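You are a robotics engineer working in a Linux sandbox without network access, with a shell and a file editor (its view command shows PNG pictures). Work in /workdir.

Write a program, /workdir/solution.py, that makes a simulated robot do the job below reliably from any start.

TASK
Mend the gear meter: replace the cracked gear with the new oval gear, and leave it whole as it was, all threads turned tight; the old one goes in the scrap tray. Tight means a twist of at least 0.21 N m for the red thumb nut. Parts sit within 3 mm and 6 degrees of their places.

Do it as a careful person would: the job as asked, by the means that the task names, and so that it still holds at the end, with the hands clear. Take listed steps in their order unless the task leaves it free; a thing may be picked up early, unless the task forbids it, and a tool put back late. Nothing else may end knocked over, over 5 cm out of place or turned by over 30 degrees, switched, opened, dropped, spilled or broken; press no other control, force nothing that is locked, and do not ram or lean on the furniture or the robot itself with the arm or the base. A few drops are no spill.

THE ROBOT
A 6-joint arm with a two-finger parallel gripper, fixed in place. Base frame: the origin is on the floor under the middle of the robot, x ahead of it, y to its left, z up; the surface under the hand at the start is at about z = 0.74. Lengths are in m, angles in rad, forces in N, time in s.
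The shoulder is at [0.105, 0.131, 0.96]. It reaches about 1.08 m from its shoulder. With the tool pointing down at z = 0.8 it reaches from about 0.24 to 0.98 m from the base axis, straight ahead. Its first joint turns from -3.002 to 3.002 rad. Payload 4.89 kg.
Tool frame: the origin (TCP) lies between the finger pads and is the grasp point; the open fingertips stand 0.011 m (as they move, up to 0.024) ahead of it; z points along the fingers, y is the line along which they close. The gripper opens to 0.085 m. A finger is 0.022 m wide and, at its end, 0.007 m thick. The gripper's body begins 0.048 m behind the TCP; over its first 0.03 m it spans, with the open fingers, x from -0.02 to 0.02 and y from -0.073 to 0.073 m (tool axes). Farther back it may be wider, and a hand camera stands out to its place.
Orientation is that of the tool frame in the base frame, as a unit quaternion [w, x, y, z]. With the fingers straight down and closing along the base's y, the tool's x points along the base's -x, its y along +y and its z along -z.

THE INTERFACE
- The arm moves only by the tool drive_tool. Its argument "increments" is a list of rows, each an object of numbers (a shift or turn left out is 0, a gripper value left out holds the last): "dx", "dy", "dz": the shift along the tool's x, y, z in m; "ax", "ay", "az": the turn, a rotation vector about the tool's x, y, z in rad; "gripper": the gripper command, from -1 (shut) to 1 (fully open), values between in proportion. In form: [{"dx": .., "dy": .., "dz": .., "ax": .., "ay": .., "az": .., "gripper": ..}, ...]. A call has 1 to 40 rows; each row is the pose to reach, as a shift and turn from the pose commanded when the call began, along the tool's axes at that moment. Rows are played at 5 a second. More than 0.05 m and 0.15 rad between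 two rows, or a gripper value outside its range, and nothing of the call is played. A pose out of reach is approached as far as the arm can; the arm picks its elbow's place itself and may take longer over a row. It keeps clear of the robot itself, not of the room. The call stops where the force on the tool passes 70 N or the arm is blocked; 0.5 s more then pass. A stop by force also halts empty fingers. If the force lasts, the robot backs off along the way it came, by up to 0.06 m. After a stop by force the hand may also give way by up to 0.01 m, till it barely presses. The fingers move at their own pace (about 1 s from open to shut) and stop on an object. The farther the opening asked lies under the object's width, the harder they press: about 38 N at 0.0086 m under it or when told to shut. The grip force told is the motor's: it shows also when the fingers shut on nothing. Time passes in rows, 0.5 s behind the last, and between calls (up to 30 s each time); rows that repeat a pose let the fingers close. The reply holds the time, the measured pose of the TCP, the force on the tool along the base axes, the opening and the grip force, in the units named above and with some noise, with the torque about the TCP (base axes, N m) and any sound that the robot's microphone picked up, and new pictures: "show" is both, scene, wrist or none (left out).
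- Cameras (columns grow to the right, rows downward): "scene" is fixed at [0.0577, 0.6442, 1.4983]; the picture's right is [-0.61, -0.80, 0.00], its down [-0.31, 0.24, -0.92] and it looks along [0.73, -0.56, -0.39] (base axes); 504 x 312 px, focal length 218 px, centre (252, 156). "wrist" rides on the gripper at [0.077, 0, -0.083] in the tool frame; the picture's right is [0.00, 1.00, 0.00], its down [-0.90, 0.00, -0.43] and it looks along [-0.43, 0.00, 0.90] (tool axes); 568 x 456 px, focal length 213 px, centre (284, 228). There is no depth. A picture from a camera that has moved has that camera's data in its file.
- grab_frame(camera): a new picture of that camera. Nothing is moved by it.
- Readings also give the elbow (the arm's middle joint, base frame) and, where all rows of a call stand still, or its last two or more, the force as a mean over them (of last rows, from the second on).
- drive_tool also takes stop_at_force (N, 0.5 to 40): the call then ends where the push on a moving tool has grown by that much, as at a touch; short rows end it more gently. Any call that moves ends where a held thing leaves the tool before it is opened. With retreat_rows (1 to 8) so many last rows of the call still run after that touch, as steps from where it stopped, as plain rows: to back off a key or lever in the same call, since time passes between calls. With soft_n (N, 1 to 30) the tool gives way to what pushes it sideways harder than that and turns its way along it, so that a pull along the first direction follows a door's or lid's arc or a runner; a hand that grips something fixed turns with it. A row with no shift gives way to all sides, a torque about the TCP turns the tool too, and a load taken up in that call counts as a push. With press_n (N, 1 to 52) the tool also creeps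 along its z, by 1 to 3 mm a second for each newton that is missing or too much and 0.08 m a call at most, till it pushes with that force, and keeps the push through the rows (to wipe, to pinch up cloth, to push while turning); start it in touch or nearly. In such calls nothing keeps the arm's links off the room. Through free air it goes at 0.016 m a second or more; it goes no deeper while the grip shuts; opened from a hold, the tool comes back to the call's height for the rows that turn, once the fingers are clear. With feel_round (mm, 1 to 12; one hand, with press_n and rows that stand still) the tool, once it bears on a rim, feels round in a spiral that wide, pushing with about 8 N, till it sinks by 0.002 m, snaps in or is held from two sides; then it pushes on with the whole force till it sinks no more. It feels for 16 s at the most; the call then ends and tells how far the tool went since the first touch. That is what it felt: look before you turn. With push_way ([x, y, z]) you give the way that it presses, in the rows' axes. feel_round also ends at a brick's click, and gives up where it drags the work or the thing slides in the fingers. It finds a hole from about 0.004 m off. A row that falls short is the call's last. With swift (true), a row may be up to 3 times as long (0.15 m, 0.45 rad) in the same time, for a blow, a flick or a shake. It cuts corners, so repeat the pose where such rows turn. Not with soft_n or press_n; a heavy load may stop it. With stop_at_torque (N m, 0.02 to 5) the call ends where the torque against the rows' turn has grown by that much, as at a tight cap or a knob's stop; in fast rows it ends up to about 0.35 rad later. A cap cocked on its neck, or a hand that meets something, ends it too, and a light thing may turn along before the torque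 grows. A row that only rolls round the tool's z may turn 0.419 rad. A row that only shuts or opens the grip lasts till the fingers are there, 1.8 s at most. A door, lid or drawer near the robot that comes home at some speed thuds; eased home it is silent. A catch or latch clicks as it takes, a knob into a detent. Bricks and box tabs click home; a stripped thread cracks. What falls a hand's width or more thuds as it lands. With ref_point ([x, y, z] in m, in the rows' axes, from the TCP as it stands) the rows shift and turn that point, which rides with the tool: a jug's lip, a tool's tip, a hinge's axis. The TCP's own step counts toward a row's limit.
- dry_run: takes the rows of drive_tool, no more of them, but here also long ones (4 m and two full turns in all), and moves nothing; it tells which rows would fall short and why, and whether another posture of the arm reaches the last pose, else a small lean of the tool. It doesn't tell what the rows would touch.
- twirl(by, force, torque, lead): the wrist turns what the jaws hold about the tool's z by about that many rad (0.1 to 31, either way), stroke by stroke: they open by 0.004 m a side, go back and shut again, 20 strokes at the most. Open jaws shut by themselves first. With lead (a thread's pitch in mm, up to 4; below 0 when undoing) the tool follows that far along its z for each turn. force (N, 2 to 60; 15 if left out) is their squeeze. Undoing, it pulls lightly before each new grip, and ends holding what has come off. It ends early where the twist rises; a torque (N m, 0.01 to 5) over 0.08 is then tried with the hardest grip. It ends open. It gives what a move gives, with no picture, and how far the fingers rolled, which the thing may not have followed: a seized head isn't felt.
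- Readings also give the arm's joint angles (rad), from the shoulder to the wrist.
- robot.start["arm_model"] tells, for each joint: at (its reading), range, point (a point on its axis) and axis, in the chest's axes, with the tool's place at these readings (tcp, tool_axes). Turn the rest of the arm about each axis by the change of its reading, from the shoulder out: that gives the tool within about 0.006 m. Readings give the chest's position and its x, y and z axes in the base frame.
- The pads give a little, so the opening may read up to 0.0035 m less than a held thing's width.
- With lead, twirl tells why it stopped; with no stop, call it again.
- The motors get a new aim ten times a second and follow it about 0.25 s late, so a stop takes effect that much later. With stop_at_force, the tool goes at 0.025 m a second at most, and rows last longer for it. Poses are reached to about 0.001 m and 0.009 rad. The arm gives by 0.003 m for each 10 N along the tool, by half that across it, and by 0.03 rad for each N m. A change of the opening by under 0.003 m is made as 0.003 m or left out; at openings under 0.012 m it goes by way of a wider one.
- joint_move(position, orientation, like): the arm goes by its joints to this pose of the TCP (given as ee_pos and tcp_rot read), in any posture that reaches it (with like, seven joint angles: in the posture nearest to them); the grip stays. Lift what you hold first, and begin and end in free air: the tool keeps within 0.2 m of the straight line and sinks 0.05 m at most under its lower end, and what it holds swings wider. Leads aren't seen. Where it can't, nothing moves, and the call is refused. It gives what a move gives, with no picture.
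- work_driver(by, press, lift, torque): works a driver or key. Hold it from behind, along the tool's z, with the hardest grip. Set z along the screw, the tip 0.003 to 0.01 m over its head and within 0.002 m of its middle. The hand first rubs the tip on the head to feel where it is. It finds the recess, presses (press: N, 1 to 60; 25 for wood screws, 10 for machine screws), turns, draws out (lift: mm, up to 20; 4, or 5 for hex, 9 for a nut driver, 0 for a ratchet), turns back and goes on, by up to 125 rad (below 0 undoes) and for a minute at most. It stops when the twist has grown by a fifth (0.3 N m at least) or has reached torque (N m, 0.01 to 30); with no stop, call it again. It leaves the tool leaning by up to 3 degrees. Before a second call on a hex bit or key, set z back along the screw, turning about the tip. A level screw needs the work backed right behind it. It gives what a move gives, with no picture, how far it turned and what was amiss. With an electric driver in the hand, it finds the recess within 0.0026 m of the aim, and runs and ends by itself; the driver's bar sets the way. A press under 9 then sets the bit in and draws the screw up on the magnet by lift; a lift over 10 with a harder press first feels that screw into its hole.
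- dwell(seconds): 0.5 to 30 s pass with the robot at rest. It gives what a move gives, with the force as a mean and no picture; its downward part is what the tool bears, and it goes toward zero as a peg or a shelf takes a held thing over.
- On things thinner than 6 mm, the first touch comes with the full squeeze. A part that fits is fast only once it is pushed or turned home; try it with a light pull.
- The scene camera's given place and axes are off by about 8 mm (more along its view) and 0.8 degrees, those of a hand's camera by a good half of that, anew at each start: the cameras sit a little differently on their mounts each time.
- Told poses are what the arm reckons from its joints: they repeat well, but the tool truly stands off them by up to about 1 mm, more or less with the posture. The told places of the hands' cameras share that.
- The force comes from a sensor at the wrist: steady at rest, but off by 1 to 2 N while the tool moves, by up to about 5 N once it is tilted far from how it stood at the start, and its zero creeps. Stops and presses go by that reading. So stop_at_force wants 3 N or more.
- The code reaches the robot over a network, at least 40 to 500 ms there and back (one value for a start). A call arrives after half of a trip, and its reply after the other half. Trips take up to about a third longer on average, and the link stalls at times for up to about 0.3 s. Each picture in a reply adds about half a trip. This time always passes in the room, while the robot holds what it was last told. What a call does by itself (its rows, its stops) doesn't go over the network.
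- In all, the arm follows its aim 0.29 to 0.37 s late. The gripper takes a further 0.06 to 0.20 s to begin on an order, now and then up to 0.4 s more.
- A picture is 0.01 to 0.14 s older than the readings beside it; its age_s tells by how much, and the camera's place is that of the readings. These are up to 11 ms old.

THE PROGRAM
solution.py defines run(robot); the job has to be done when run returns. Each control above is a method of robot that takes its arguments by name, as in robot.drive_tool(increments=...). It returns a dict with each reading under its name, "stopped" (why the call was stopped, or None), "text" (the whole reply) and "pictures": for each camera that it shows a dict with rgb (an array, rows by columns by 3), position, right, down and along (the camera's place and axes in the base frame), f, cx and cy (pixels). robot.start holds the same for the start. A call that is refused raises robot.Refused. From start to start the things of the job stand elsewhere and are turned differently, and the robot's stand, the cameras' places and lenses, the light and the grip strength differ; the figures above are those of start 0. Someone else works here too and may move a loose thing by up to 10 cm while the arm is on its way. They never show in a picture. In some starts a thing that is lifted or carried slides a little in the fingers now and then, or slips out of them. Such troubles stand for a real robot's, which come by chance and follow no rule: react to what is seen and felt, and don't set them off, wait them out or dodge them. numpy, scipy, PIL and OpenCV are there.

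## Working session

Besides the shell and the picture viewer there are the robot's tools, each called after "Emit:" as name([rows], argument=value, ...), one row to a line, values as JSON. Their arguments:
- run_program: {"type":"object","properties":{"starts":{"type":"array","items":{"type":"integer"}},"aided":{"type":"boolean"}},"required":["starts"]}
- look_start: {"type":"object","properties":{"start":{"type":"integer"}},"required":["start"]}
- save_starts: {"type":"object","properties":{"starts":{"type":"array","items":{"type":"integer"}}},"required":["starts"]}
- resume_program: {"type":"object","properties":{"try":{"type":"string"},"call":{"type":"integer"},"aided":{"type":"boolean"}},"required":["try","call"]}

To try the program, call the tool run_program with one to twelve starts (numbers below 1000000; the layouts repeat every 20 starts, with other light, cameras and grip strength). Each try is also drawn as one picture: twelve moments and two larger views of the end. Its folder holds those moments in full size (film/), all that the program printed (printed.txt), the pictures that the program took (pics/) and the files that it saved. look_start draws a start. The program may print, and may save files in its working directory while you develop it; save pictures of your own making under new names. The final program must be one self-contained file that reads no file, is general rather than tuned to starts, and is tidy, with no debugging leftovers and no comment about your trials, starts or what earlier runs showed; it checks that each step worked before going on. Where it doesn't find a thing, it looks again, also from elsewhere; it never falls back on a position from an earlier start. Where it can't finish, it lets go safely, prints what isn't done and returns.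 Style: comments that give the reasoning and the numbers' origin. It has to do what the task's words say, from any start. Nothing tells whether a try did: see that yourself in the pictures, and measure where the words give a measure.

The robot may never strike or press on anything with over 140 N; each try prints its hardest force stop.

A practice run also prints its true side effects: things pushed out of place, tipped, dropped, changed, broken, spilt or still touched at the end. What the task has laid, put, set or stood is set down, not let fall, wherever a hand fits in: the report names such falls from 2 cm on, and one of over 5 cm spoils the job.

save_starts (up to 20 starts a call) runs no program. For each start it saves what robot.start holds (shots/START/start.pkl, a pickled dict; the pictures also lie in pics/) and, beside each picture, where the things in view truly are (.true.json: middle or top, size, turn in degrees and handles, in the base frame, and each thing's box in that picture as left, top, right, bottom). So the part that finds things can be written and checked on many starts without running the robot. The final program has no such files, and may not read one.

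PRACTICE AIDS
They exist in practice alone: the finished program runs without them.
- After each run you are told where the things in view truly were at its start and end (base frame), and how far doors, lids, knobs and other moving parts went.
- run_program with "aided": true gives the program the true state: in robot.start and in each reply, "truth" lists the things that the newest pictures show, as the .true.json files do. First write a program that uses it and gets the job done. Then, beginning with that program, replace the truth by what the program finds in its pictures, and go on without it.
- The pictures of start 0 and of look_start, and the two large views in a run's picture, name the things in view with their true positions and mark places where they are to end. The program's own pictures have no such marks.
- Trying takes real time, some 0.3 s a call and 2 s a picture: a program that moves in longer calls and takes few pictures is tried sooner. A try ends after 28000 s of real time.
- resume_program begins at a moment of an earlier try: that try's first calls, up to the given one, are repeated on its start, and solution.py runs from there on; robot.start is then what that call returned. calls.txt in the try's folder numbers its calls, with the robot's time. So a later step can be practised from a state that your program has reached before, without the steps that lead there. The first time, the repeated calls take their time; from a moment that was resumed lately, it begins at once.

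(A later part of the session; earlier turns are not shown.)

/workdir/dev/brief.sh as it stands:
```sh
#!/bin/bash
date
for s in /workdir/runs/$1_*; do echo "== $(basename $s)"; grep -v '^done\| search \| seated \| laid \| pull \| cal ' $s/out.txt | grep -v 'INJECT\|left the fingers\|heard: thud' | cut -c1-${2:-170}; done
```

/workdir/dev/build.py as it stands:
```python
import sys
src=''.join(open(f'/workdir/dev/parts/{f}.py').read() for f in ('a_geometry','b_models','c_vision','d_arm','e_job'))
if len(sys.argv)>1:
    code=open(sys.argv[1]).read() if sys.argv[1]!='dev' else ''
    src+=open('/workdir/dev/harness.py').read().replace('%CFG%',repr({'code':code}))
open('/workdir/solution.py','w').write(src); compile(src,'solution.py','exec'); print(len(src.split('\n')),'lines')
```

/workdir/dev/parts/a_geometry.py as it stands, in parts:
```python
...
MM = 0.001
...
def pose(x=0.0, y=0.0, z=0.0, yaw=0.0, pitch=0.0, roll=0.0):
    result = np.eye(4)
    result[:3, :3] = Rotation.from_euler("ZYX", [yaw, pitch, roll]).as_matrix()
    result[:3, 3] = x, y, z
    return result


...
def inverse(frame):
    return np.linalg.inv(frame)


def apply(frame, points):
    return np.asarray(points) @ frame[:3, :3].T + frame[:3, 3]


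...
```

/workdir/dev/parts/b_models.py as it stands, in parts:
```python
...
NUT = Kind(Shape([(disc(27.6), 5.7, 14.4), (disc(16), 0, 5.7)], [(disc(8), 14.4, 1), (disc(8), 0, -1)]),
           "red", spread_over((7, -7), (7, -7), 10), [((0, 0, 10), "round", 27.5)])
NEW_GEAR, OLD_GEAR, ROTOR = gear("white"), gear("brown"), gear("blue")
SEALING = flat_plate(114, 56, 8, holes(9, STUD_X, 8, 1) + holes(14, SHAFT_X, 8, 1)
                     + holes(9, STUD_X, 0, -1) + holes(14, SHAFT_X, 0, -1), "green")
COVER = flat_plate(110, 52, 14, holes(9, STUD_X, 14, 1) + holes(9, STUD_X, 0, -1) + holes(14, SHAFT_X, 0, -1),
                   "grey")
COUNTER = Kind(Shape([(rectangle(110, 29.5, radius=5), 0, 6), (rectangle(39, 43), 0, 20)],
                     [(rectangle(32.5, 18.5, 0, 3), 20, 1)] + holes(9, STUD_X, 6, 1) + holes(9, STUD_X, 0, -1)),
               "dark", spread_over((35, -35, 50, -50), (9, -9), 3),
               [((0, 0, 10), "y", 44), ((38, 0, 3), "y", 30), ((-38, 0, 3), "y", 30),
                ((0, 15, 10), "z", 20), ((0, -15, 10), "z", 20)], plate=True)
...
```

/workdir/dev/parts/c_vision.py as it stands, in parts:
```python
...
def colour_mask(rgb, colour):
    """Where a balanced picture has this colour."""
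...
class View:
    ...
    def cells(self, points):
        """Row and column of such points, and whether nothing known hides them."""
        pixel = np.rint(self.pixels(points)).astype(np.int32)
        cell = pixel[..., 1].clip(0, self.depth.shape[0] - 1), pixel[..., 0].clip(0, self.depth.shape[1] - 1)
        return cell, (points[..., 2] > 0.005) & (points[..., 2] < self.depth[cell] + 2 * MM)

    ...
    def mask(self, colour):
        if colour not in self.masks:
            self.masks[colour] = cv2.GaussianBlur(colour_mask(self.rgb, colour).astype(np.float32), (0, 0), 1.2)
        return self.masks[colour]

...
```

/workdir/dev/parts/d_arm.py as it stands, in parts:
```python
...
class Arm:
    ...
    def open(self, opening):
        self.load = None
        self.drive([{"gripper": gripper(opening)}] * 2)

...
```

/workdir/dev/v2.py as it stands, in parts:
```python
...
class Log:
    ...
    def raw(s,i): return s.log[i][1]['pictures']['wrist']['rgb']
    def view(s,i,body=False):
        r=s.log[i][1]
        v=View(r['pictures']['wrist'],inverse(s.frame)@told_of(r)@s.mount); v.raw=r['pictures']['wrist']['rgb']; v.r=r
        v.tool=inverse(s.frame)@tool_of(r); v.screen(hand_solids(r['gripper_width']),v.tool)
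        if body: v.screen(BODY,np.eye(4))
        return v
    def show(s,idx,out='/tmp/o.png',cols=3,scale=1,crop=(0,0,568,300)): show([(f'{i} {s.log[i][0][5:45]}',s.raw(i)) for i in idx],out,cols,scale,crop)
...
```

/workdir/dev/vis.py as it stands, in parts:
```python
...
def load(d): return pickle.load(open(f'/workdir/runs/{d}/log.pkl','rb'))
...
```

```bash
cd /workdir; python3 dev/build.py; dev/brief.sh 022 | grep -v "LOST"
```

```text
1404 lines
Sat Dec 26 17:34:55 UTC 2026
== 022_start300
sealing plate: it has been moved; looking again
new gear: the fingers met something; looking again
new gear: the fingers met something; looking again
END 511 1253.6
== 022_start302
bearing cover: it has been moved; looking again
END 581 1315.5
== 022_start304
    217 UNSEATED sealing plate [0.7, -0.2, 9.6, -48.6, -110.7, -11.6] m0.84 c1.00
sealing plate: the fingers had no room, so it was drawn out; looking again
    426 text ['the tool went since the first touch: [-0.0005, 0.0007, -0.001]']
END 663 1598.0
== 022_start306
Stopped, because there is no room on the bench. Not done: take off the bearing cover; take off the sealing plate; put the cracked gear in the scrap tray; fit the new gear
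END 206 627.1
== 022_start309
Stopped, because the right nut isn't to be found. Not done: unscrew the right nut; take off the counter head; take off the bearing cover; take off the sealing plate; put 
END 241 647.3
== 022_start314
END 449 1008.4
== 022_start316
    56 text ["out of reach, approached as far as the arm can: row 8 (row 8: the arm would meet the robot's body; short by 0.004 m and 0.035 rad)"]
    57 text ["out of reach, approached as far as the arm can: row 1 (row 1: the arm would meet the robot's body; short by 0.016 m and 0.122 rad)"]
    58 text ["out of reach, approached as far as the arm can: row 1 (row 1: the arm would meet the robot's body; short by 0.017 m and 0.14 rad)"]
    60 text ["out of reach, approached as far as the arm can: row 1 (row 1: the arm would meet the robot's body; short by 0.025 m and 0.122 rad)"]
    61 text ["out of reach, approached as far as the arm can: row 1 (row 1: the arm would meet the robot's body; short by 0.026 m and 0.14 rad)"]
    62 text ["out of reach, approached as far as the arm can: row 1 (row 1: the arm would meet the robot's body; short by 0.026 m and 0.14 rad)"]
    193 text ["out of reach, approached as far as the arm can: row 12 (row 12: the arm would meet the robot's body; short by 0.011 m and 0.122 rad)"]
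    194 text ["out of reach, approached as far as the arm can: row 1 (row 1: the arm would meet the robot's body; short by 0.011 m and 0.122 rad)"]
    195 text ["out of reach, approached as far as the arm can: row 1 (row 1: the arm would meet the robot's body; short by 0.011 m and 0.122 rad)"]
    197 text ["out of reach, approached as far as the arm can: row 1 (row 1: the arm would meet the robot's body; short by 0.034 m and 0.035 rad)"]
    198 text ["out of reach, approached as far as the arm can: row 1 (row 1: the arm would meet the robot's body; short by 0.036 m and 0.035 rad)"]
    199 text ["out of reach, approached as far as the arm can: row 1 (row 1: the arm would meet the robot's body; short by 0.036 m and 0.035 rad)"]
    205 text ["out of reach, approached as far as the arm can: row 3 (row 3: the arm would meet the robot's body; short by 0.039 m and 0.0 rad)"]
    206 text ["out of reach, approached as far as the arm can: row 1 (row 1: the arm would meet the robot's body; short by 0.039 m and 0.0 rad)"]
    207 text ["out of reach, approached as far as the arm can: row 1 (row 1: the arm would meet the robot's body; short by 0.039 m and 0.0 rad)"]
    209 text ["out of reach, approached as far as the arm can: row 1 (row 1: the arm would meet the robot's body; short by 0.036 m and 0.0 rad)"]
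    210 text ["out of reach, approached as far as the arm can: row 1 (row 1: the arm would meet the robot's body; short by 0.036 m and 0.0 rad)"]
    211 text ["out of reach, approached as far as the arm can: row 1 (row 1: the arm would meet the robot's body; short by 0.036 m and 0.0 rad)"]
    213 text ["out of reach, approached as far as the arm can: row 1 (row 1: the arm would meet the robot's body; short by 0.034 m and 0.0 rad)"]
    214 text ["out of reach, approached as far as the arm can: row 1 (row 1: the arm would meet the robot's body; short by 0.034 m and 0.0 rad)"]
    215 text ["out of reach, approached as far as the arm can: row 1 (row 1: the arm would meet the robot's body; short by 0.034 m and 0.0 rad)"]
    217 text ["out of reach, approached as far as the arm can: row 1 (row 1: the arm would meet the robot's body; short by 0.028 m and 0.0 rad)"]
    218 text ["out of reach, approached as far as the arm can: row 1 (row 1: the arm would meet the robot's body; short by 0.028 m and 0.0 rad)"]
    219 text ["out of reach, approached as far as the arm can: row 1 (row 1: the arm would meet the robot's body; short by 0.028 m and 0.0 rad)"]
    223 text ["out of reach, approached as far as the arm can: row 5 (row 5: the arm would meet the robot's body; short by 0.029 m and 0.017 rad)"]
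    224 text ["out of reach, approached as far as the arm can: row 1 (row 1: the arm would meet the robot's body; short by 0.034 m and 0.035 rad)"]
    225 text ["out of reach, approached as far as the arm can: row 1 (row 1: the arm would meet the robot's body; short by 0.034 m and 0.035 rad)"]
right nut: the arm doesn't reach there; looking again
    227 text ["out of reach, approached as far as the arm can: row 2 (row 2: the arm would meet the robot's body; short by 0.004 m and 0.0 rad)"]
    230 text ["out of reach, approached as far as the arm can: row 5 (row 5: the arm would meet the robot's body; short by 0.018 m and 0.105 rad)"]
    231 text ["out of reach, approached as far as the arm can: row 1 (row 1: the arm would meet the robot's body; short by 0.023 m and 0.122 rad)"]
    232 text ["out of reach, approached as far as the arm can: row 1 (row 1: the arm would meet the robot's body; short by 0.023 m and 0.122 rad)"]
    234 text ["out of reach, approached as far as the arm can: row 1 (row 1: the arm would meet the robot's body; short by 0.023 m and 0.122 rad)"]
    235 text ["out of reach, approached as far as the arm can: row 1 (row 1: the arm would meet the robot's body; short by 0.023 m and 0.122 rad)"]
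    236 text ["out of reach, approached as far as the arm can: row 1 (row 1: the arm would meet the robot's body; short by 0.023 m and 0.122 rad)"]
    238 text ["out of reach, approached as far as the arm can: row 1 (row 1: the arm would meet the robot's body; short by 0.009 m and 0.122 rad)"]
    239 text ["out of reach, approached as far as the arm can: row 1 (row 1: the arm would meet the robot's body; short by 0.01 m and 0.122 rad)"]
    240 text ["out of reach, approached as far as the arm can: row 1 (row 1: the arm would meet the robot's body; short by 0.01 m and 0.122 rad)"]
    242 text ["out of reach, approached as far as the arm can: row 1 (row 1: the arm would meet the robot's body; short by 0.017 m and 0.122 rad)"]
    243 text ["out of reach, approached as far as the arm can: row 1 (row 1: the arm would meet the robot's body; short by 0.017 m and 0.122 rad)"]
    244 text ["out of reach, approached as far as the arm can: row 1 (row 1: the arm would meet the robot's body; short by 0.016 m and 0.122 rad)"]
    248 text ["out of reach, approached as far as the arm can: row 5 (row 5: the arm would meet the robot's body; short by 0.024 m and 0.0 rad)"]
    249 text ["out of reach, approached as far as the arm can: row 1 (row 1: the arm would meet the robot's body; short by 0.031 m and 0.017 rad)"]
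    250 text ["out of reach, approached as far as the arm can: row 1 (row 1: the arm would meet the robot's body; short by 0.032 m and 0.017 rad)"]
right nut: the arm doesn't reach there; looking again
    252 text ["out of reach, approached as far as the arm can: row 2 (row 2: the arm would meet the robot's body; short by 0.004 m and 0.0 rad)"]
    255 text ["out of reach, approached as far as the arm can: row 5 (row 5: the arm would meet the robot's body; short by 0.016 m and 0.087 rad)"]
    256 text ["out of reach, approached as far as the arm can: row 1 (row 1: the arm would meet the robot's body; short by 0.022 m and 0.122 rad)"]
    257 text ["out of reach, approached as far as the arm can: row 1 (row 1: the arm would meet the robot's body; short by 0.022 m and 0.122 rad)"]
    259 text ["out of reach, approached as far as the arm can: row 1 (row 1: the arm would meet the robot's body; short by 0.023 m and 0.122 rad)"]
    260 text ["out of reach, approached as far as the arm can: row 1 (row 1: the arm would meet the robot's body; short by 0.023 m and 0.122 rad)"]
    261 text ["out of reach, approached as far as the arm can: row 1 (row 1: the arm would meet the robot's body; short by 0.023 m and 0.122 rad)"]
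    263 text ["out of reach, approached as far as the arm can: row 1 (row 1: the arm would meet the robot's body; short by 0.009 m and 0.122 rad)"]
    264 text ["out of reach, approached as far as the arm can: row 1 (row 1: the arm would meet the robot's body; short by 0.01 m and 0.122 rad)"]
    265 text ["out of reach, approached as far as the arm can: row 1 (row 1: the arm would meet the robot's body; short by 0.01 m and 0.122 rad)"]
    267 text ["out of reach, approached as far as the arm can: row 1 (row 1: the arm would meet the robot's body; short by 0.016 m and 0.122 rad)"]
    268 text ["out of reach, approached as far as the arm can: row 1 (row 1: the arm would meet the robot's body; short by 0.016 m and 0.122 rad)"]
    269 text ["out of reach, approached as far as the arm can: row 1 (row 1: the arm would meet the robot's body; short by 0.016 m and 0.122 rad)"]
    273 text ["out of reach, approached as far as the arm can: row 5 (row 5: the arm would meet the robot's body; short by 0.027 m and 0.017 rad)"]
    274 text ["out of reach, approached as far as the arm can: row 1 (row 1: the arm would meet the robot's body; short by 0.034 m and 0.017 rad)"]
    275 text ["out of reach, approached as far as the arm can: row 1 (row 1: the arm would meet the robot's body; short by 0.034 m and 0.017 rad)"]
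right nut: the arm doesn't reach there; looking again
    277 text ["out of reach, approached as far as the arm can: row 2 (row 2: the arm would meet the robot's body; short by 0.004 m and 0.0 rad)"]
    280 text ["out of reach, approached as far as the arm can: row 5 (row 5: the arm would meet the robot's body; short by 0.018 m and 0.105 rad)"]
    281 text ["out of reach, approached as far as the arm can: row 1 (row 1: the arm would meet the robot's body; short by 0.023 m and 0.122 rad)"]
    282 text ["out of reach, approached as far as the arm can: row 1 (row 1: the arm would meet the robot's body; short by 0.023 m and 0.122 rad)"]
    284 text ["out of reach, approached as far as the arm can: row 1 (row 1: the arm would meet the robot's body; short by 0.023 m and 0.122 rad)"]
    285 text ["out of reach, approached as far as the arm can: row 1 (row 1: the arm would meet the robot's body; short by 0.023 m and 0.122 rad)"]
    286 text ["out of reach, approached as far as the arm can: row 1 (row 1: the arm would meet the robot's body; short by 0.023 m and 0.122 rad)"]
    288 text ["out of reach, approached as far as the arm can: row 1 (row 1: the arm would meet the robot's body; short by 0.01 m and 0.122 rad)"]
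    289 text ["out of reach, approached as far as the arm can: row 1 (row 1: the arm would meet the robot's body; short by 0.01 m and 0.122 rad)"]
    290 text ["out of reach, approached as far as the arm can: row 1 (row 1: the arm would meet the robot's body; short by 0.01 m and 0.122 rad)"]
    292 text ["out of reach, approached as far as the arm can: row 1 (row 1: the arm would meet the robot's body; short by 0.016 m and 0.122 rad)"]
    293 text ["out of reach, approached as far as the arm can: row 1 (row 1: the arm would meet the robot's body; short by 0.016 m and 0.122 rad)"]
    294 text ["out of reach, approached as far as the arm can: row 1 (row 1: the arm would meet the robot's body; short by 0.016 m and 0.122 rad)"]
    298 text ["out of reach, approached as far as the arm can: row 5 (row 5: the arm would meet the robot's body; short by 0.031 m and 0.017 rad)"]
    299 text ["out of reach, approached as far as the arm can: row 1 (row 1: the arm would meet the robot's body; short by 0.034 m and 0.017 rad)"]
    300 text ["out of reach, approached as far as the arm can: row 1 (row 1: the arm would meet the robot's body; short by 0.034 m and 0.017 rad)"]
right nut: the arm doesn't reach there; looking again
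    302 text ["out of reach, approached as far as the arm can: row 2 (row 2: the arm would meet the robot's body; short by 0.004 m and 0.0 rad)"]
    305 text ["out of reach, approached as far as the arm can: row 5 (row 5: the arm would meet the robot's body; short by 0.018 m and 0.105 rad)"]
    306 text ["out of reach, approached as far as the arm can: row 1 (row 1: the arm would meet the robot's body; short by 0.023 m and 0.122 rad)"]
    307 text ["out of reach, approached as far as the arm can: row 1 (row 1: the arm would meet the robot's body; short by 0.023 m and 0.122 rad)"]
    309 text ["out of reach, approached as far as the arm can: row 1 (row 1: the arm would meet the robot's body; short by 0.023 m and 0.122 rad)"]
    310 text ["out of reach, approached as far as the arm can: row 1 (row 1: the arm would meet the robot's body; short by 0.023 m and 0.122 rad)"]
    311 text ["out of reach, approached as far as the arm can: row 1 (row 1: the arm would meet the robot's body; short by 0.023 m and 0.122 rad)"]
    313 text ["out of reach, approached as far as the arm can: row 1 (row 1: the arm would meet the robot's body; short by 0.01 m and 0.122 rad)"]
    314 text ["out of reach, approached as far as the arm can: row 1 (row 1: the arm would meet the robot's body; short by 0.01 m and 0.122 rad)"]
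    315 text ["out of reach, approached as far as the arm can: row 1 (row 1: the arm would meet the robot's body; short by 0.01 m and 0.122 rad)"]
    317 text ["out of reach, approached as far as the arm can: row 1 (row 1: the arm would meet the robot's body; short by 0.016 m and 0.122 rad)"]
    318 text ["out of reach, approached as far as the arm can: row 1 (row 1: the arm would meet the robot's body; short by 0.016 m and 0.122 rad)"]
    319 text ["out of reach, approached as far as the arm can: row 1 (row 1: the arm would meet the robot's body; short by 0.016 m and 0.122 rad)"]
    323 text ["out of reach, approached as far as the arm can: row 5 (row 5: the arm would meet the robot's body; short by 0.027 m and 0.017 rad)"]
    324 text ["out of reach, approached as far as the arm can: row 1 (row 1: the arm would meet the robot's body; short by 0.032 m and 0.017 rad)"]
    325 text ["out of reach, approached as far as the arm can: row 1 (row 1: the arm would meet the robot's body; short by 0.033 m and 0.017 rad)"]
right nut: the arm doesn't reach there; looking again
    327 text ["out of reach, approached as far as the arm can: row 2 (row 2: the arm would meet the robot's body; short by 0.004 m and 0.0 rad)"]
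    330 text ["out of reach, approached as far as the arm can: row 5 (row 5: the arm would meet the robot's body; short by 0.018 m and 0.105 rad)"]
    331 text ["out of reach, approached as far as the arm can: row 1 (row 1: the arm would meet the robot's body; short by 0.023 m and 0.122 rad)"]
< truncated lines 124-288 >
...t's body; short by 0.035 m and 0.035 rad)"]
    575 text ["out of reach, approached as far as the arm can: row 1 (row 1: the arm would meet the robot's body; short by 0.035 m and 0.035 rad)"]
right nut: the arm doesn't reach there; looking again
    577 text ["out of reach, approached as far as the arm can: row 2 (row 2: the arm would meet the robot's body; short by 0.004 m and 0.0 rad)"]
    580 text ["out of reach, approached as far as the arm can: row 5 (row 5: the arm would meet the robot's body; short by 0.019 m and 0.105 rad)"]
    581 text ["out of reach, approached as far as the arm can: row 1 (row 1: the arm would meet the robot's body; short by 0.023 m and 0.122 rad)"]
    582 text ["out of reach, approached as far as the arm can: row 1 (row 1: the arm would meet the robot's body; short by 0.023 m and 0.122 rad)"]
    584 text ["out of reach, approached as far as the arm can: row 1 (row 1: the arm would meet the robot's body; short by 0.024 m and 0.122 rad)"]
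    585 text ["out of reach, approached as far as the arm can: row 1 (row 1: the arm would meet the robot's body; short by 0.024 m and 0.122 rad)"]
    586 text ["out of reach, approached as far as the arm can: row 1 (row 1: the arm would meet the robot's body; short by 0.024 m and 0.122 rad)"]
    588 text ["out of reach, approached as far as the arm can: row 1 (row 1: the arm would meet the robot's body; short by 0.009 m and 0.105 rad)"]
    589 text ["out of reach, approached as far as the arm can: row 1 (row 1: the arm would meet the robot's body; short by 0.01 m and 0.122 rad)"]
    590 text ["out of reach, approached as far as the arm can: row 1 (row 1: the arm would meet the robot's body; short by 0.01 m and 0.122 rad)"]
    592 text ["out of reach, approached as far as the arm can: row 1 (row 1: the arm would meet the robot's body; short by 0.017 m and 0.122 rad)"]
    593 text ["out of reach, approached as far as the arm can: row 1 (row 1: the arm would meet the robot's body; short by 0.017 m and 0.122 rad)"]
    594 text ["out of reach, approached as far as the arm can: row 1 (row 1: the arm would meet the robot's body; short by 0.017 m and 0.122 rad)"]
    598 text ["out of reach, approached as far as the arm can: row 5 (row 5: the arm would meet the robot's body; short by 0.029 m and 0.017 rad)"]
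    599 text ["out of reach, approached as far as the arm can: row 1 (row 1: the arm would meet the robot's body; short by 0.034 m and 0.035 rad)"]
    600 text ["out of reach, approached as far as the arm can: row 1 (row 1: the arm would meet the robot's body; short by 0.034 m and 0.035 rad)"]
right nut: the arm doesn't reach there; looking again
    602 text ["out of reach, approached as far as the arm can: row 2 (row 2: the arm would meet the robot's body; short by 0.004 m and 0.0 rad)"]
    605 text ["out of reach, approached as far as the arm can: row 5 (row 5: the arm would meet the robot's body; short by 0.018 m and 0.105 rad)"]
    606 text ["out of reach, approached as far as the arm can: row 1 (row 1: the arm would meet the robot's body; short by 0.023 m and 0.122 rad)"]
    607 text ["out of reach, approached as far as the arm can: row 1 (row 1: the arm would meet the robot's body; short by 0.023 m and 0.122 rad)"]
    609 text ["out of reach, approached as far as the arm can: row 1 (row 1: the arm would meet the robot's body; short by 0.023 m and 0.122 rad)"]
    610 text ["out of reach, approached as far as the arm can: row 1 (row 1: the arm would meet the robot's body; short by 0.023 m and 0.122 rad)"]
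    611 text ["out of reach, approached as far as the arm can: row 1 (row 1: the arm would meet the robot's body; short by 0.023 m and 0.122 rad)"]
    613 text ["out of reach, approached as far as the arm can: row 1 (row 1: the arm would meet the robot's body; short by 0.008 m and 0.105 rad)"]
    614 text ["out of reach, approached as far as the arm can: row 1 (row 1: the arm would meet the robot's body; short by 0.01 m and 0.122 rad)"]
    615 text ["out of reach, approached as far as the arm can: row 1 (row 1: the arm would meet the robot's body; short by 0.01 m and 0.122 rad)"]
    617 text ["out of reach, approached as far as the arm can: row 1 (row 1: the arm would meet the robot's body; short by 0.016 m and 0.122 rad)"]
    618 text ["out of reach, approached as far as the arm can: row 1 (row 1: the arm would meet the robot's body; short by 0.016 m and 0.122 rad)"]
    619 text ["out of reach, approached as far as the arm can: row 1 (row 1: the arm would meet the robot's body; short by 0.016 m and 0.122 rad)"]
    623 text ["out of reach, approached as far as the arm can: row 5 (row 5: the arm would meet the robot's body; short by 0.031 m and 0.017 rad)"]
    624 text ["out of reach, approached as far as the arm can: row 1 (row 1: the arm would meet the robot's body; short by 0.035 m and 0.035 rad)"]
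    625 text ["out of reach, approached as far as the arm can: row 1 (row 1: the arm would meet the robot's body; short by 0.035 m and 0.035 rad)"]
right nut: the arm doesn't reach there; looking again
    627 text ["out of reach, approached as far as the arm can: row 2 (row 2: the arm would meet the robot's body; short by 0.003 m and 0.0 rad)"]
    630 text ["out of reach, approached as far as the arm can: row 5 (row 5: the arm would meet the robot's body; short by 0.018 m and 0.105 rad)"]
    631 text ["out of reach, approached as far as the arm can: row 1 (row 1: the arm would meet the robot's body; short by 0.023 m and 0.122 rad)"]
    632 text ["out of reach, approached as far as the arm can: row 1 (row 1: the arm would meet the robot's body; short by 0.023 m and 0.122 rad)"]
    634 text ["out of reach, approached as far as the arm can: row 1 (row 1: the arm would meet the robot's body; short by 0.023 m and 0.122 rad)"]
    635 text ["out of reach, approached as far as the arm can: row 1 (row 1: the arm would meet the robot's body; short by 0.023 m and 0.122 rad)"]
    636 text ["out of reach, approached as far as the arm can: row 1 (row 1: the arm would meet the robot's body; short by 0.023 m and 0.122 rad)"]
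    638 text ["out of reach, approached as far as the arm can: row 1 (row 1: the arm would meet the robot's body; short by 0.01 m and 0.122 rad)"]
    639 text ["out of reach, approached as far as the arm can: row 1 (row 1: the arm would meet the robot's body; short by 0.01 m and 0.122 rad)"]
    640 text ["out of reach, approached as far as the arm can: row 1 (row 1: the arm would meet the robot's body; short by 0.01 m and 0.122 rad)"]
    642 text ["out of reach, approached as far as the arm can: row 1 (row 1: the arm would meet the robot's body; short by 0.017 m and 0.122 rad)"]
    643 text ["out of reach, approached as far as the arm can: row 1 (row 1: the arm would meet the robot's body; short by 0.017 m and 0.122 rad)"]
    644 text ["out of reach, approached as far as the arm can: row 1 (row 1: the arm would meet the robot's body; short by 0.017 m and 0.122 rad)"]
    648 text ["out of reach, approached as far as the arm can: row 5 (row 5: the arm would meet the robot's body; short by 0.029 m and 0.017 rad)"]
    649 text ["out of reach, approached as far as the arm can: row 1 (row 1: the arm would meet the robot's body; short by 0.033 m and 0.017 rad)"]
    650 text ["out of reach, approached as far as the arm can: row 1 (row 1: the arm would meet the robot's body; short by 0.034 m and 0.017 rad)"]
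right nut: the arm doesn't reach there; looking again
    652 text ["out of reach, approached as far as the arm can: row 2 (row 2: the arm would meet the robot's body; short by 0.004 m and 0.0 rad)"]
    655 text ["out of reach, approached as far as the arm can: row 5 (row 5: the arm would meet the robot's body; short by 0.016 m and 0.087 rad)"]
    656 text ["out of reach, approached as far as the arm can: row 1 (row 1: the arm would meet the robot's body; short by 0.023 m and 0.122 rad)"]
    657 text ["out of reach, approached as far as the arm can: row 1 (row 1: the arm would meet the robot's body; short by 0.023 m and 0.122 rad)"]
    659 text ["out of reach, approached as far as the arm can: row 1 (row 1: the arm would meet the robot's body; short by 0.023 m and 0.122 rad)"]
    660 text ["out of reach, approached as far as the arm can: row 1 (row 1: the arm would meet the robot's body; short by 0.023 m and 0.122 rad)"]
    661 text ["out of reach, approached as far as the arm can: row 1 (row 1: the arm would meet the robot's body; short by 0.023 m and 0.122 rad)"]
    663 text ["out of reach, approached as far as the arm can: row 1 (row 1: the arm would meet the robot's body; short by 0.01 m and 0.122 rad)"]
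    664 text ["out of reach, approached as far as the arm can: row 1 (row 1: the arm would meet the robot's body; short by 0.01 m and 0.122 rad)"]
    665 text ["out of reach, approached as far as the arm can: row 1 (row 1: the arm would meet the robot's body; short by 0.01 m and 0.122 rad)"]
    667 text ["out of reach, approached as far as the arm can: row 1 (row 1: the arm would meet the robot's body; short by 0.016 m and 0.122 rad)"]
    668 text ["out of reach, approached as far as the arm can: row 1 (row 1: the arm would meet the robot's body; short by 0.016 m and 0.122 rad)"]
    669 text ["out of reach, approached as far as the arm can: row 1 (row 1: the arm would meet the robot's body; short by 0.016 m and 0.122 rad)"]
    673 text ["out of reach, approached as far as the arm can: row 5 (row 5: the arm would meet the robot's body; short by 0.031 m and 0.017 rad)"]
    674 text ["out of reach, approached as far as the arm can: row 1 (row 1: the arm would meet the robot's body; short by 0.035 m and 0.017 rad)"]
    675 text ["out of reach, approached as far as the arm can: row 1 (row 1: the arm would meet the robot's body; short by 0.035 m and 0.017 rad)"]
right nut: the arm doesn't reach there; looking again
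    677 text ["out of reach, approached as far as the arm can: row 2 (row 2: the arm would meet the robot's body; short by 0.003 m and 0.0 rad)"]
Stopped, because the right nut keeps getting away. Not done: unscrew the right nut; take off the counter head; take off the bearing cover; take off the sealing plate; put
    678 text ["out of reach, approached as far as the arm can: row 1 (row 1: the arm would meet the robot's body; short by 0.02 m and 0.0 rad)"]
    679 text ["out of reach, approached as far as the arm can: row 1 (row 1: the arm would meet the robot's body; short by 0.02 m and 0.0 rad)"]
    680 text ["out of reach, approached as far as the arm can: row 1 (row 1: the arm would meet the robot's body; short by 0.02 m and 0.0 rad)"]
The hand could not withdraw fully: the arm doesn't reach there.
END 680 1337.6
== 022_start318
    144 text ['out of reach, approached as far as the arm can: row 3 (row 3: joint 3 at its end (1 is at the shoulder); short by 0.039 m and 0.0 rad)']
    145 text ['out of reach, approached as far as the arm can: row 1 (row 1: joint 3 at its end (1 is at the shoulder); short by 0.037 m and 0.017 rad)']
    146 text ['out of reach, approached as far as the arm can: row 1 (row 1: joint 3 at its end (1 is at the shoulder); short by 0.035 m and 0.017 rad)']
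right nut: the fingers met something; looking again
    165 text ['out of reach, approached as far as the arm can: row 2 (row 2: joint 3 at its end (1 is at the shoulder); short by 0.008 m and 0.0 rad)']
    166 text ['out of reach, approached as far as the arm can: row 1 (row 1: joint 3 at its end (1 is at the shoulder); short by 0.021 m and 0.0 rad)']
    167 text ['out of reach, approached as far as the arm can: row 1 (row 1: joint 3 at its end (1 is at the shoulder); short by 0.02 m and 0.0 rad)']
    183 text ['out of reach, approached as far as the arm can: row 3 (row 3: joint 3 at its end (1 is at the shoulder); short by 0.039 m and 0.0 rad)']
    184 text ['out of reach, approached as far as the arm can: row 1 (row 1: joint 3 at its end (1 is at the shoulder); short by 0.036 m and 0.017 rad)']
    185 text ['out of reach, approached as far as the arm can: row 1 (row 1: joint 3 at its end (1 is at the shoulder); short by 0.034 m and 0.017 rad)']
right nut: it has been moved; looking again
    203 text ['out of reach, approached as far as the arm can: row 3 (row 3: joint 3 at its end (1 is at the shoulder); short by 0.038 m and 0.0 rad)']
    204 text ['out of reach, approached as far as the arm can: row 1 (row 1: joint 3 at its end (1 is at the shoulder); short by 0.035 m and 0.017 rad)']
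    205 text ['out of reach, approached as far as the arm can: row 1 (row 1: joint 3 at its end (1 is at the shoulder); short by 0.033 m and 0.017 rad)']
right nut: the fingers had no room, so it was drawn out; looking again
    224 text ['out of reach, approached as far as the arm can: row 2 (row 2: joint 3 at its end (1 is at the shoulder); short by 0.007 m and 0.0 rad)']
    225 text ['out of reach, approached as far as the arm can: row 1 (row 1: joint 3 at its end (1 is at the shoulder); short by 0.02 m and 0.0 rad)']
    226 text ['out of reach, approached as far as the arm can: row 1 (row 1: joint 3 at its end (1 is at the shoulder); short by 0.019 m and 0.0 rad)']
right nut: the fingers met something; looking again
    246 text ['out of reach, approached as far as the arm can: row 2 (row 2: joint 3 at its end (1 is at the shoulder); short by 0.035 m and 0.0 rad)']
    247 text ['out of reach, approached as far as the arm can: row 1 (row 1: joint 3 at its end (1 is at the shoulder); short by 0.034 m and 0.017 rad)']
    248 text ['out of reach, approached as far as the arm can: row 1 (row 1: joint 3 at its end (1 is at the shoulder); short by 0.033 m and 0.0 rad)']
right nut: the fingers met something; looking again
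    267 text ['out of reach, approached as far as the arm can: row 1 (row 1: joint 3 at its end (1 is at the shoulder); short by 0.004 m and 0.0 rad)']
    268 text ['out of reach, approached as far as the arm can: row 1 (row 1: joint 3 at its end (1 is at the shoulder); short by 0.037 m and 0.0 rad)']
    269 text ['out of reach, approached as far as the arm can: row 1 (row 1: joint 3 at its end (1 is at the shoulder); short by 0.036 m and 0.0 rad)']
right nut: the fingers met something; looking again
right nut: the fingers had no room, so it was drawn out; looking again
right nut: it has been moved; looking again
right nut: it has been moved; looking again
right nut: the fingers met something; looking again
right nut: it has been moved; looking again
right nut: the fingers met something; looking again
right nut: the fingers had no room, so it was drawn out; looking again
Stopped, because the right nut isn't to be found. Not done: unscrew the right nut; take off the counter head; take off the bearing cover; take off the sealing plate; put 
END 744 1607.0
```

```bash
cd /workdir; sed -i "s/heard: thud'/heard: thud\\\\|out of reach'/" dev/brief.sh; cat dev/brief.sh | tail -1; for s in 306 309; do echo == $s; grep -v "out of reach" runs/022_start$s/out.txt | tail -32| cut -c1-130; done; echo == 316;  grep -v "out of reach" runs/022_start316/out.txt | head -32 | cut -c1-130; echo == 318;  grep -v "out of reach" runs/022_start318/out.txt | head -32 | cut -c1-130
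```

```text
for s in /workdir/runs/$1_*; do echo "== $(basename $s)"; grep -v '^done\| search \| seated \| laid \| pull \| cal ' $s/out.txt | grep -v 'INJECT\|left the fingers\|heard: thud\|out of reach' | cut -c1-${2:-170}; done
== 306
    2 search red 1  [-183.5, 700.0, 42.3] yaw 19.3 tilt 0 m0.63 c0.94 e0.145
    4 search red 1  [-183.7, 701.7, 42.5] yaw 19.4 tilt 0 m0.65 c1.00 e0.136
    20 cal [0.9, -0.4, -3.4, 1.7, 0.1, -2.0, -1.6, -2.5, 1.6] 0.67 [720.3 -59.7]
    20 search red 3  [215.2, 50.2, 11.2] yaw 0.1 tilt 0 m0.63 c1.00 e0.142
    20 search white 3  [35.3, 114.1, 19.4] yaw -44.9 tilt 0 m0.69 c0.89 e0.118
done: find the meter
    51 INJECT left nut
left nut: it left the fingers; looking again
    54 LOST left nut [-44.8, 0.2, 106.0] yaw 0.3 tilt 0
    60 seated left nut [-1.0, -0.5, 2.4, -0.0, -0.0, 39.8] m0.61 c1.00
    70 laid left nut True [-36.0, -205.7, 7.2] yaw -0.0 tilt 0
done: unscrew the left nut
    108 laid right nut True [33.8, -205.4, 7.2] yaw -0.2 tilt 0
done: unscrew the right nut
    122 laid counter head True [-135.4, -125.4, 10.0] yaw -0.3 tilt 0
done: take off the counter head
    131 INJECT bearing cover
bearing cover: it left the fingers; looking again
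    134 LOST bearing cover [27.0, -25.6, 106.6] yaw -0.2 tilt 0
    144 search grey 4 T [45.0, -127.3, 8.6] yaw -138.4 tilt 179 m0.70 c1.00 e0.193
    152 search grey 4 T [44.9, -127.7, 9.1] yaw -138.5 tilt 178 m0.73 c1.00 e0.206
    165 laid bearing cover False [206.1, -233.9, 10.6] yaw 0.3 tilt 180
    176 search grey 4 T [206.0, -233.2, 9.5] yaw 0.4 tilt 177 m0.75 c1.00 e0.219
    199 search grey 4 T [174.8, -233.0, 10.2] yaw 179.8 tilt 6 m0.73 c1.00 e0.162
Stopped, because there is no room on the bench. Not done: take off the bearing cover; take off the sealing plate; put the cracked 
END 206 627.1
== 309
    2 search red 1  [-192.0, 590.0, 43.0] yaw 19.3 tilt 0 m0.72 c0.96 e0.196
    4 search red 1  [-193.0, 591.1, 42.4] yaw 19.4 tilt 0 m0.72 c1.00 e0.168
    20 cal [0.9, 0.0, -1.5, 2.3, -2.7, 4.7, -1.2, -1.3, -4.7] 0.71 [620.4 -10.6]
    20 search red 3  [215.1, 49.8, 11.9] yaw -180.0 tilt 0 m0.67 c1.00 e0.159
    20 search white 3  [-96.9, -80.6, 16.5] yaw 115.9 tilt 0 m0.70 c0.85 e0.123
done: find the meter
    52 INJECT left nut
left nut: it left the fingers; looking again
    55 LOST left nut [-36.0, -205.8, 105.4] yaw 0.1 tilt 0
    65 search red 4 T [-29.8, -56.7, 13.6] yaw -142.0 tilt 151 m0.70 c1.00 e0.155
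    73 search red 4 T [-29.9, -56.6, 13.1] yaw -149.3 tilt 154 m0.72 c1.00 e0.168
    87 laid left nut False [200.7, -229.8, 10.5] yaw 154.0 tilt 180
    98 search red 4 T [199.4, -229.5, 8.1] yaw 45.4 tilt 179 m0.73 c1.00 e0.170
    109 laid left nut False [199.9, -229.9, 14.2] yaw 86.2 tilt 94
    120 search red 4 T [199.9, -231.4, 13.0] yaw 90.1 tilt 90 m0.67 c1.00 e0.128
    133 laid left nut False [199.7, -230.0, 8.4] yaw 56.5 tilt 5
    144 search red 4 T [199.1, -230.4, 7.1] yaw 167.3 tilt 4 m0.81 c1.00 e0.131
    155 laid left nut True [-36.1, -206.5, 7.2] yaw 0.2 tilt 0
done: unscrew the left nut
    187 INJECT right nut
right nut: it left the fingers; looking again
    190 LOST right nut [37.6, -137.5, 105.8] yaw 0.1 tilt 0
    200 search red 4 T [150.3, 69.6, 23.9] yaw 81.4 tilt 72 m0.52 c0.96 e0.067
    208 search red 4 T [261.1, 75.9, 33.2] yaw -95.3 tilt 123 m0.50 c1.00 e0.061
    214 search red 3 T [209.8, 52.2, 3.4] yaw 171.9 tilt 109 m0.48 c0.60 e0.016
    222 search red 4 T [271.1, 20.6, 14.0] yaw 96.7 tilt 97 m0.41 c1.00 e0.017
    232 search red 5 T [199.7, -3.1, 19.9] yaw -31.5 tilt 59 m0.51 c0.73 e0.048
    240 search red 4 T [267.9, 19.7, 31.6] yaw -83.4 tilt 59 m0.31 c0.42 e-0.058
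Stopped, because the right nut isn't to be found. Not done: unscrew the right nut; take off the counter head; take off the bearing
END 241 647.3
== 316
    2 search red 1  [-162.3, 549.3, 43.0] yaw 22.7 tilt 0 m0.82 c0.99 e0.250
    4 search red 1  [-161.5, 550.1, 45.9] yaw 22.8 tilt 0 m0.82 c1.00 e0.214
    20 cal [1.7, -0.4, 3.2, 4.4, -3.4, 4.8, -0.9, 0.1, -6.9] 0.78 [ 60.3 570.2]
    20 search red 3  [215.0, 49.7, 11.5] yaw -180.0 tilt 0 m0.71 c1.00 e0.180
    20 search white 3  [-79.1, 90.0, 15.6] yaw -61.4 tilt 0 m0.78 c0.87 e0.138
done: find the meter
    50 INJECT left nut
left nut: it left the fingers; looking again
    53 LOST left nut [-35.3, -206.1, 105.9] yaw 0.3 tilt 1
    67 search red 4 T [-83.2, -108.1, 7.7] yaw 31.7 tilt 179 m0.82 c1.00 e0.212
    75 search red 4 T [-83.1, -108.2, 7.5] yaw 27.9 tilt 179 m0.80 c1.00 e0.199
    88 laid left nut False [200.1, -230.0, 7.4] yaw 28.0 tilt 180
    99 search red 4 T [200.0, -229.5, 7.4] yaw -13.0 tilt 179 m0.81 c1.00 e0.203
    112 laid left nut False [200.4, -229.2, 13.8] yaw -75.2 tilt 94
    123 search red 4 T [198.8, -228.6, 13.2] yaw 90.3 tilt 90 m0.72 c1.00 e0.145
    135 laid left nut False [199.9, -229.2, 8.0] yaw 119.2 tilt 5
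    146 search red 4 T [198.9, -229.9, 7.8] yaw -11.1 tilt 3 m0.86 c1.00 e0.146
    157 laid left nut True [-36.7, -206.1, 7.2] yaw 0.4 tilt 0
done: unscrew the left nut
    187 INJECT right nut
right nut: it left the fingers; looking again
    190 LOST right nut [35.9, -171.2, 106.2] yaw -0.1 tilt 1
    204 search red 4 T [-46.9, -308.6, 13.2] yaw -10.4 tilt 86 m0.73 c1.00 e0.140
    220 search red 4 T [-46.6, -310.2, 7.0] yaw -10.7 tilt 89 m0.78 c1.00 e0.181
right nut: the arm doesn't reach there; looking again
    227 LOST right nut [-46.6, -310.2, 7.0] yaw -10.7 tilt 89
    245 search red 4 T [-46.9, -305.4, 46.1] yaw 168.4 tilt 80 m0.60 c0.94 e0.102
right nut: the arm doesn't reach there; looking again
    252 LOST right nut [-46.9, -305.4, 46.1] yaw 168.4 tilt 80
    270 search red 4 T [-46.5, -307.7, 17.8] yaw 169.5 tilt 88 m0.73 c1.00 e0.161
right nut: the arm doesn't reach there; looking again
    277 LOST right nut [-46.5, -307.7, 17.8] yaw 169.5 tilt 88
== 318
    2 search red 1  [-174.6, 650.5, 42.4] yaw 20.4 tilt 0 m0.78 c0.94 e0.220
    4 search red 1  [-175.8, 652.8, 42.5] yaw 20.7 tilt 0 m0.83 c0.95 e0.216
    20 cal [3.0, -2.2, -6.6, -0.5, -2.4, 3.7, -4.2, -3.0, -4.4] 0.82 [670.1 -59. ]
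    20 search red 3  [214.8, 49.6, 11.2] yaw 179.9 tilt 0 m0.79 c1.00 e0.221
    20 search white 3  [-100.3, -100.6, 15.5] yaw 13.5 tilt 0 m0.79 c0.76 e0.157
done: find the meter
    54 laid left nut True [-35.7, -205.4, 7.2] yaw -0.1 tilt 0
done: unscrew the left nut
    88 INJECT right nut
right nut: it left the fingers; looking again
    91 LOST right nut [40.0, -103.3, 106.4] yaw -0.1 tilt 0
    101 search red 4 T [152.5, 35.6, 16.1] yaw -112.1 tilt 114 m0.48 c0.72 e0.044
    107 search red 3 T [40.0, -102.9, 6.9] yaw -41.6 tilt 1 m0.88 c0.69 e0.155
    115 search red 4 T [152.7, 71.6, 13.8] yaw 72.8 tilt 72 m0.57 c1.00 e0.085
    123 search red 4 T [264.0, 77.7, 27.6] yaw 85.4 tilt 123 m0.60 c1.00 e0.102
    131 search red 4 T [401.1, 37.8, 3.5] yaw -133.9 tilt 58 m0.77 c0.98 e0.165
    139 search red 4 T [464.1, 38.2, 4.2] yaw -84.0 tilt 69 m0.71 c0.99 e0.143
    149 search red 4 T [468.2, 38.7, 6.5] yaw -89.4 tilt 94 m0.64 c1.00 e0.113
right nut: the fingers met something; looking again
    157 LOST right nut [468.2, 38.7, 6.5] yaw -89.4 tilt 94
    170 search red 4 T [401.2, 38.1, 8.2] yaw -87.9 tilt 75 m0.60 c1.00 e0.098
    178 search red 4 T [465.1, 39.1, 1.4] yaw -81.1 tilt 67 m0.68 c0.98 e0.124
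    188 search red 4 T [463.1, 38.3, 8.1] yaw 90.3 tilt 83 m0.59 c0.99 e0.097
right nut: it has been moved; looking again
    195 LOST right nut [463.1, 38.3, 8.1] yaw 90.3 tilt 83
    208 search red 4 T [467.9, 38.6, 2.0] yaw -90.6 tilt 94 m0.62 c1.00 e0.105
right nut: the fingers had no room, so it was drawn out; looking again
    216 LOST right nut [467.9, 38.6, 2.0] yaw -90.6 tilt 94
    229 search red 4 T [494.8, 38.0, 8.5] yaw -96.6 tilt 77 m0.62 c1.00 e0.107
right nut: the fingers met something; looking again
    238 LOST right nut [494.8, 38.0, 8.5] yaw -96.6 tilt 77
    251 search red 4 T [499.2, 37.8, 5.3] yaw -98.4 tilt 87 m0.60 c0.88 e0.094
```

```bash
cd /workdir; grep -n "PIC" runs/022_start318/trace.txt | sed -n '14,24p' | cut -c1-120; cat > /tmp/a.py <<'E'
exec(open('/workdir/dev/v2.py').read())
L=Log('022_start318')
ims=[]
for i in (14,15,16,17):
    v=L.view(i,True); m=(v.mask('red')*255).astype(np.uint8)
    ims+=[(str(i),L.raw(i)[:300]),('m',np.dstack([m]*3)[:300])]
show(ims[:4],'/tmp/o.png',2)
E
python3 /tmp/a.py
```

```text
95:95 359 look<look_from<views_of<look_at [37.1, -162.9, 186.9] h-0 t0 F[0.8, 0.6, 0.2] w84.8  PIC13
97:97 361 look<look_from<views_of<look_at [146.5, -173.8, 187.4] h-0 t0 F[1.0, 0.6, 0.2] w84.8  PIC14
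99:99 364 look<look_from<views_of<look_at [137.0, -53.0, 186.8] h0 t0 F[0.4, 0.5, 0.5] w84.8  PIC15
101:101 367 look<look_from<views_of<look_at [77.1, -103.6, 157.6] h-0 t1 F[1.1, 0.2, 0.2] w84.8  PIC16
103:103 374 look<look_from<views_of<find [49.6, -112.8, 256.7] h90 t0 F[0.5, 0.0, -0.2] w84.8  PIC17
105:105 378 look<look_from<views_of<find [-200.3, 56.3, 256.5] h90 t0 F[0.5, 0.0, 0.4] w84.8  PIC18
107:107 382 look<look_from<views_of<find [119.8, 58.4, 257.5] h90 t0 F[0.6, 0.9, 0.2] w84.8  PIC19
109:109 388 look<look_from<views_of<look_at [36.9, -162.4, 187.4] h-0 t0 F[0.9, 0.6, 0.3] w84.8  PIC20
111:111 391 look<look_from<views_of<look_at [146.7, -172.4, 187.0] h0 t0 F[0.7, 1.0, 0.2] w84.8  PIC21
113:113 394 look<look_from<views_of<look_at [136.8, -53.0, 187.1] h0 t0 F[0.2, 0.8, 0.4] w84.8  PIC22
115:115 397 look<look_from<views_of<look_at [77.5, -103.3, 156.9] h0 t0 F[1.0, 0.0, 0.7] w84.8  PIC23
```

View /tmp/o.png

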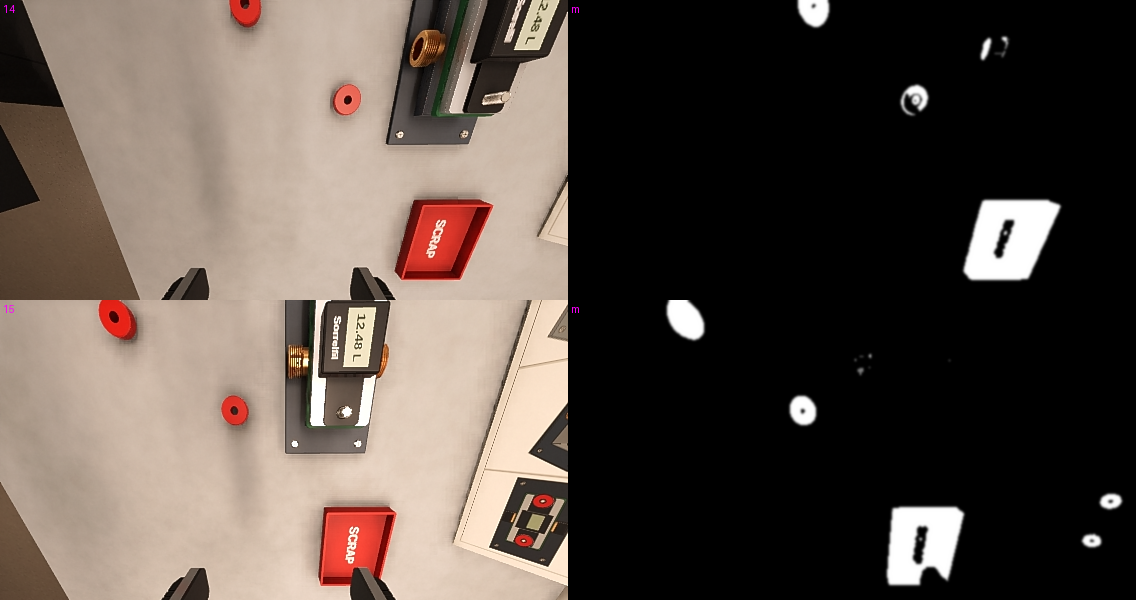

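```bash
cd /workdir; cat > dev/colours.py <<'E'
exec(open('/workdir/dev/v2.py').read())
import glob,re,os
K={'red':NUT,'green':SEALING,'dark':COUNTER,'grey':COVER,'white':NEW_GEAR,'brown':OLD_GEAR}
data={k:[] for k in K}
for d in sorted(glob.glob('/workdir/runs/0[12]*')):
    if not os.path.exists(d+'/log2.pkl'): continue
    name=os.path.basename(d)
    try: L=Log(name)
    except Exception as e: continue
    pics=[(int(l.split()[0]),int(l.split('PIC')[1])) for l in open(d+'/trace.txt') if 'PIC' in l]
    for l in open(d+'/out.txt'):
        m=re.match(r'\s+(\d+) search (\w+) (\d) T? \[(.*)\] yaw (\S+) tilt (\d+) m(\S+) c(\S+) e(\S+)',l)
        if not m: continue
        n,c,k=int(m[1]),m[2],int(m[3]); mid=np.array(eval('['+m[4]+']'))*MM
        if n<=20 or int(m[6])>5 or float(m[7])<0.6: continue
        if c=='red' and mid[1]>-0.05: continue
        kind=K[c]; T=pose(*(mid-kind.middle),math.radians(float(m[5])))
        for _,i in [p for p in pics if p[0]<=n][-k:]:
            v=L.view(i,True); cell,seen=v.cells(apply(inverse(v.camera)@T,kind.patches))
            if seen.any(): data[c].append((name,i,v.rgb[cell][seen]))
pickle.dump(data,open('/tmp/col.pkl','wb'))
E
python3 dev/colours.py; cat > /tmp/a.py <<'E'
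exec(open('/workdir/dev/v2.py').read())
data=pickle.load(open('/tmp/col.pkl','rb'))
for c,rows in data.items():
    sh=np.array([colour_mask(r[2][None].astype(np.float32),c).mean() if c!='white' else 1 for r in rows])
    med=np.array([np.median(r[2],0) for r in rows])+0.03
    print(c,len(rows),'share<0.6:',(sh<0.6).sum())
    r,g,b=med.T
    for nm,x in (('r/g',r/g),('r/b',r/b),('g/b',g/b),('high',med.max(1)),('low',med.min(1)),('h/l',med.max(1)/med.min(1))):
        print('   ',nm,np.percentile(x,[0,1,5,50,95,99,100]))
    for j in np.argsort(sh)[:3]: print('     ',rows[j][0],rows[j][1],sh[j],med[j])
E
python3 /tmp/a.py
```

```text
red 210 share<0.6: 2
    r/g [1.82 2.1  2.58 3.61 4.63 5.07 5.12]
    r/b [1.98 2.22 2.79 4.05 5.29 6.   6.22]
    g/b [1.04 1.06 1.08 1.11 1.18 1.21 1.23]
    high [1.1  1.18 1.22 1.31 1.41 1.46 1.5 ]
    low [0.18 0.22 0.25 0.33 0.48 0.63 0.66]
    h/l [1.98 2.22 2.79 4.05 5.29 6.   6.22]
      022_start318 17 0.0 [1.28 0.7  0.65]
      022_start318 225 0.25 [1.31 0.71 0.66]
      014_start102 54 1.0 [1.3  0.35 0.32]
green 114 share<0.6: 0
    r/g [0.45 0.45 0.46 0.49 0.52 0.53 0.53]
    r/b [0.72 0.74 0.75 0.79 0.84 0.86 0.86]
    g/b [1.56 1.56 1.58 1.62 1.68 1.7  1.71]
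    high [0.6  0.65 0.71 0.79 0.86 0.89 0.91]
    low [0.28 0.3  0.33 0.38 0.45 0.47 0.48]
    h/l [1.89 1.89 1.92 2.05 2.18 2.21 2.22]
      014_start102 33 1.0 [0.37 0.76 0.47]
      014_start102 34 1.0 [0.38 0.78 0.48]
      016_start101 33 1.0 [0.36 0.78 0.48]
dark 100 share<0.6: 0
    r/g [1.01 1.02 1.03 1.05 1.11 1.13 1.13]
    r/b [1.01 1.02 1.02 1.07 1.2  1.26 1.27]
    g/b [0.95 0.97 0.99 1.03 1.09 1.12 1.13]
    high [0.19 0.19 0.21 0.3  0.4  0.46 0.5 ]
    low [0.18 0.18 0.19 0.28 0.37 0.4  0.42]
    h/l [1.03 1.03 1.04 1.07 1.2  1.26 1.27]
      014_start102 47 1.0 [0.28 0.27 0.27]
      014_start102 48 1.0 [0.32 0.31 0.3 ]
      016_start101 47 1.0 [0.23 0.22 0.22]
grey 132 share<0.6: 0
    r/g [0.94 0.95 0.96 0.99 1.02 1.03 1.03]
    r/b [0.85 0.89 0.91 0.96 1.02 1.04 1.05]
    g/b [0.9  0.93 0.94 0.97 1.   1.02 1.03]
    high [1.08 1.11 1.21 1.55 1.8  1.92 1.95]
    low [1.06 1.09 1.19 1.49 1.68 1.74 1.75]
    h/l [1.   1.01 1.01 1.04 1.1  1.12 1.17]
      014_start102 40 1.0 [1.48 1.49 1.51]
      014_start102 41 1.0 [1.51 1.51 1.55]
      016_start101 40 1.0 [1.52 1.53 1.53]
white 103 share<0.6: 0
    r/g [1.   1.   1.01 1.04 1.05 1.07 1.07]
    r/b [0.99 1.01 1.03 1.07 1.11 1.13 1.14]
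    g/b [0.99 0.99 1.01 1.03 1.06 1.07 1.07]
    high [1.   1.03 1.11 1.35 1.47 1.49 1.51]
    low [0.95 0.97 1.02 1.26 1.4  1.44 1.45]
    h/l [1.01 1.02 1.03 1.07 1.11 1.13 1.14]
      014_start102 22 1 [1.34 1.29 1.24]
      014_start102 23 1 [1.31 1.25 1.21]
      016_start101 22 1 [1.44 1.38 1.33]
brown 64 share<0.6: 0
    r/g [1.37 1.37 1.38 1.42 1.47 1.49 1.51]
    r/b [2.21 2.26 2.31 2.5  2.75 2.89 3.  ]
    g/b [1.61 1.63 1.66 1.77 1.88 1.95 1.99]
    high [0.61 0.64 0.67 0.74 0.85 0.86 0.87]
    low [0.22 0.24 0.26 0.3  0.34 0.35 0.35]
    h/l [2.21 2.26 2.31 2.5  2.75 2.89 3.  ]
      020_start108 59 0.6666666666666666 [0.78 0.55 0.31]
      014_start102 20 0.8333333333333334 [0.81 0.58 0.33]
      016_start102 20 0.8333333333333334 [0.78 0.55 0.31]
```

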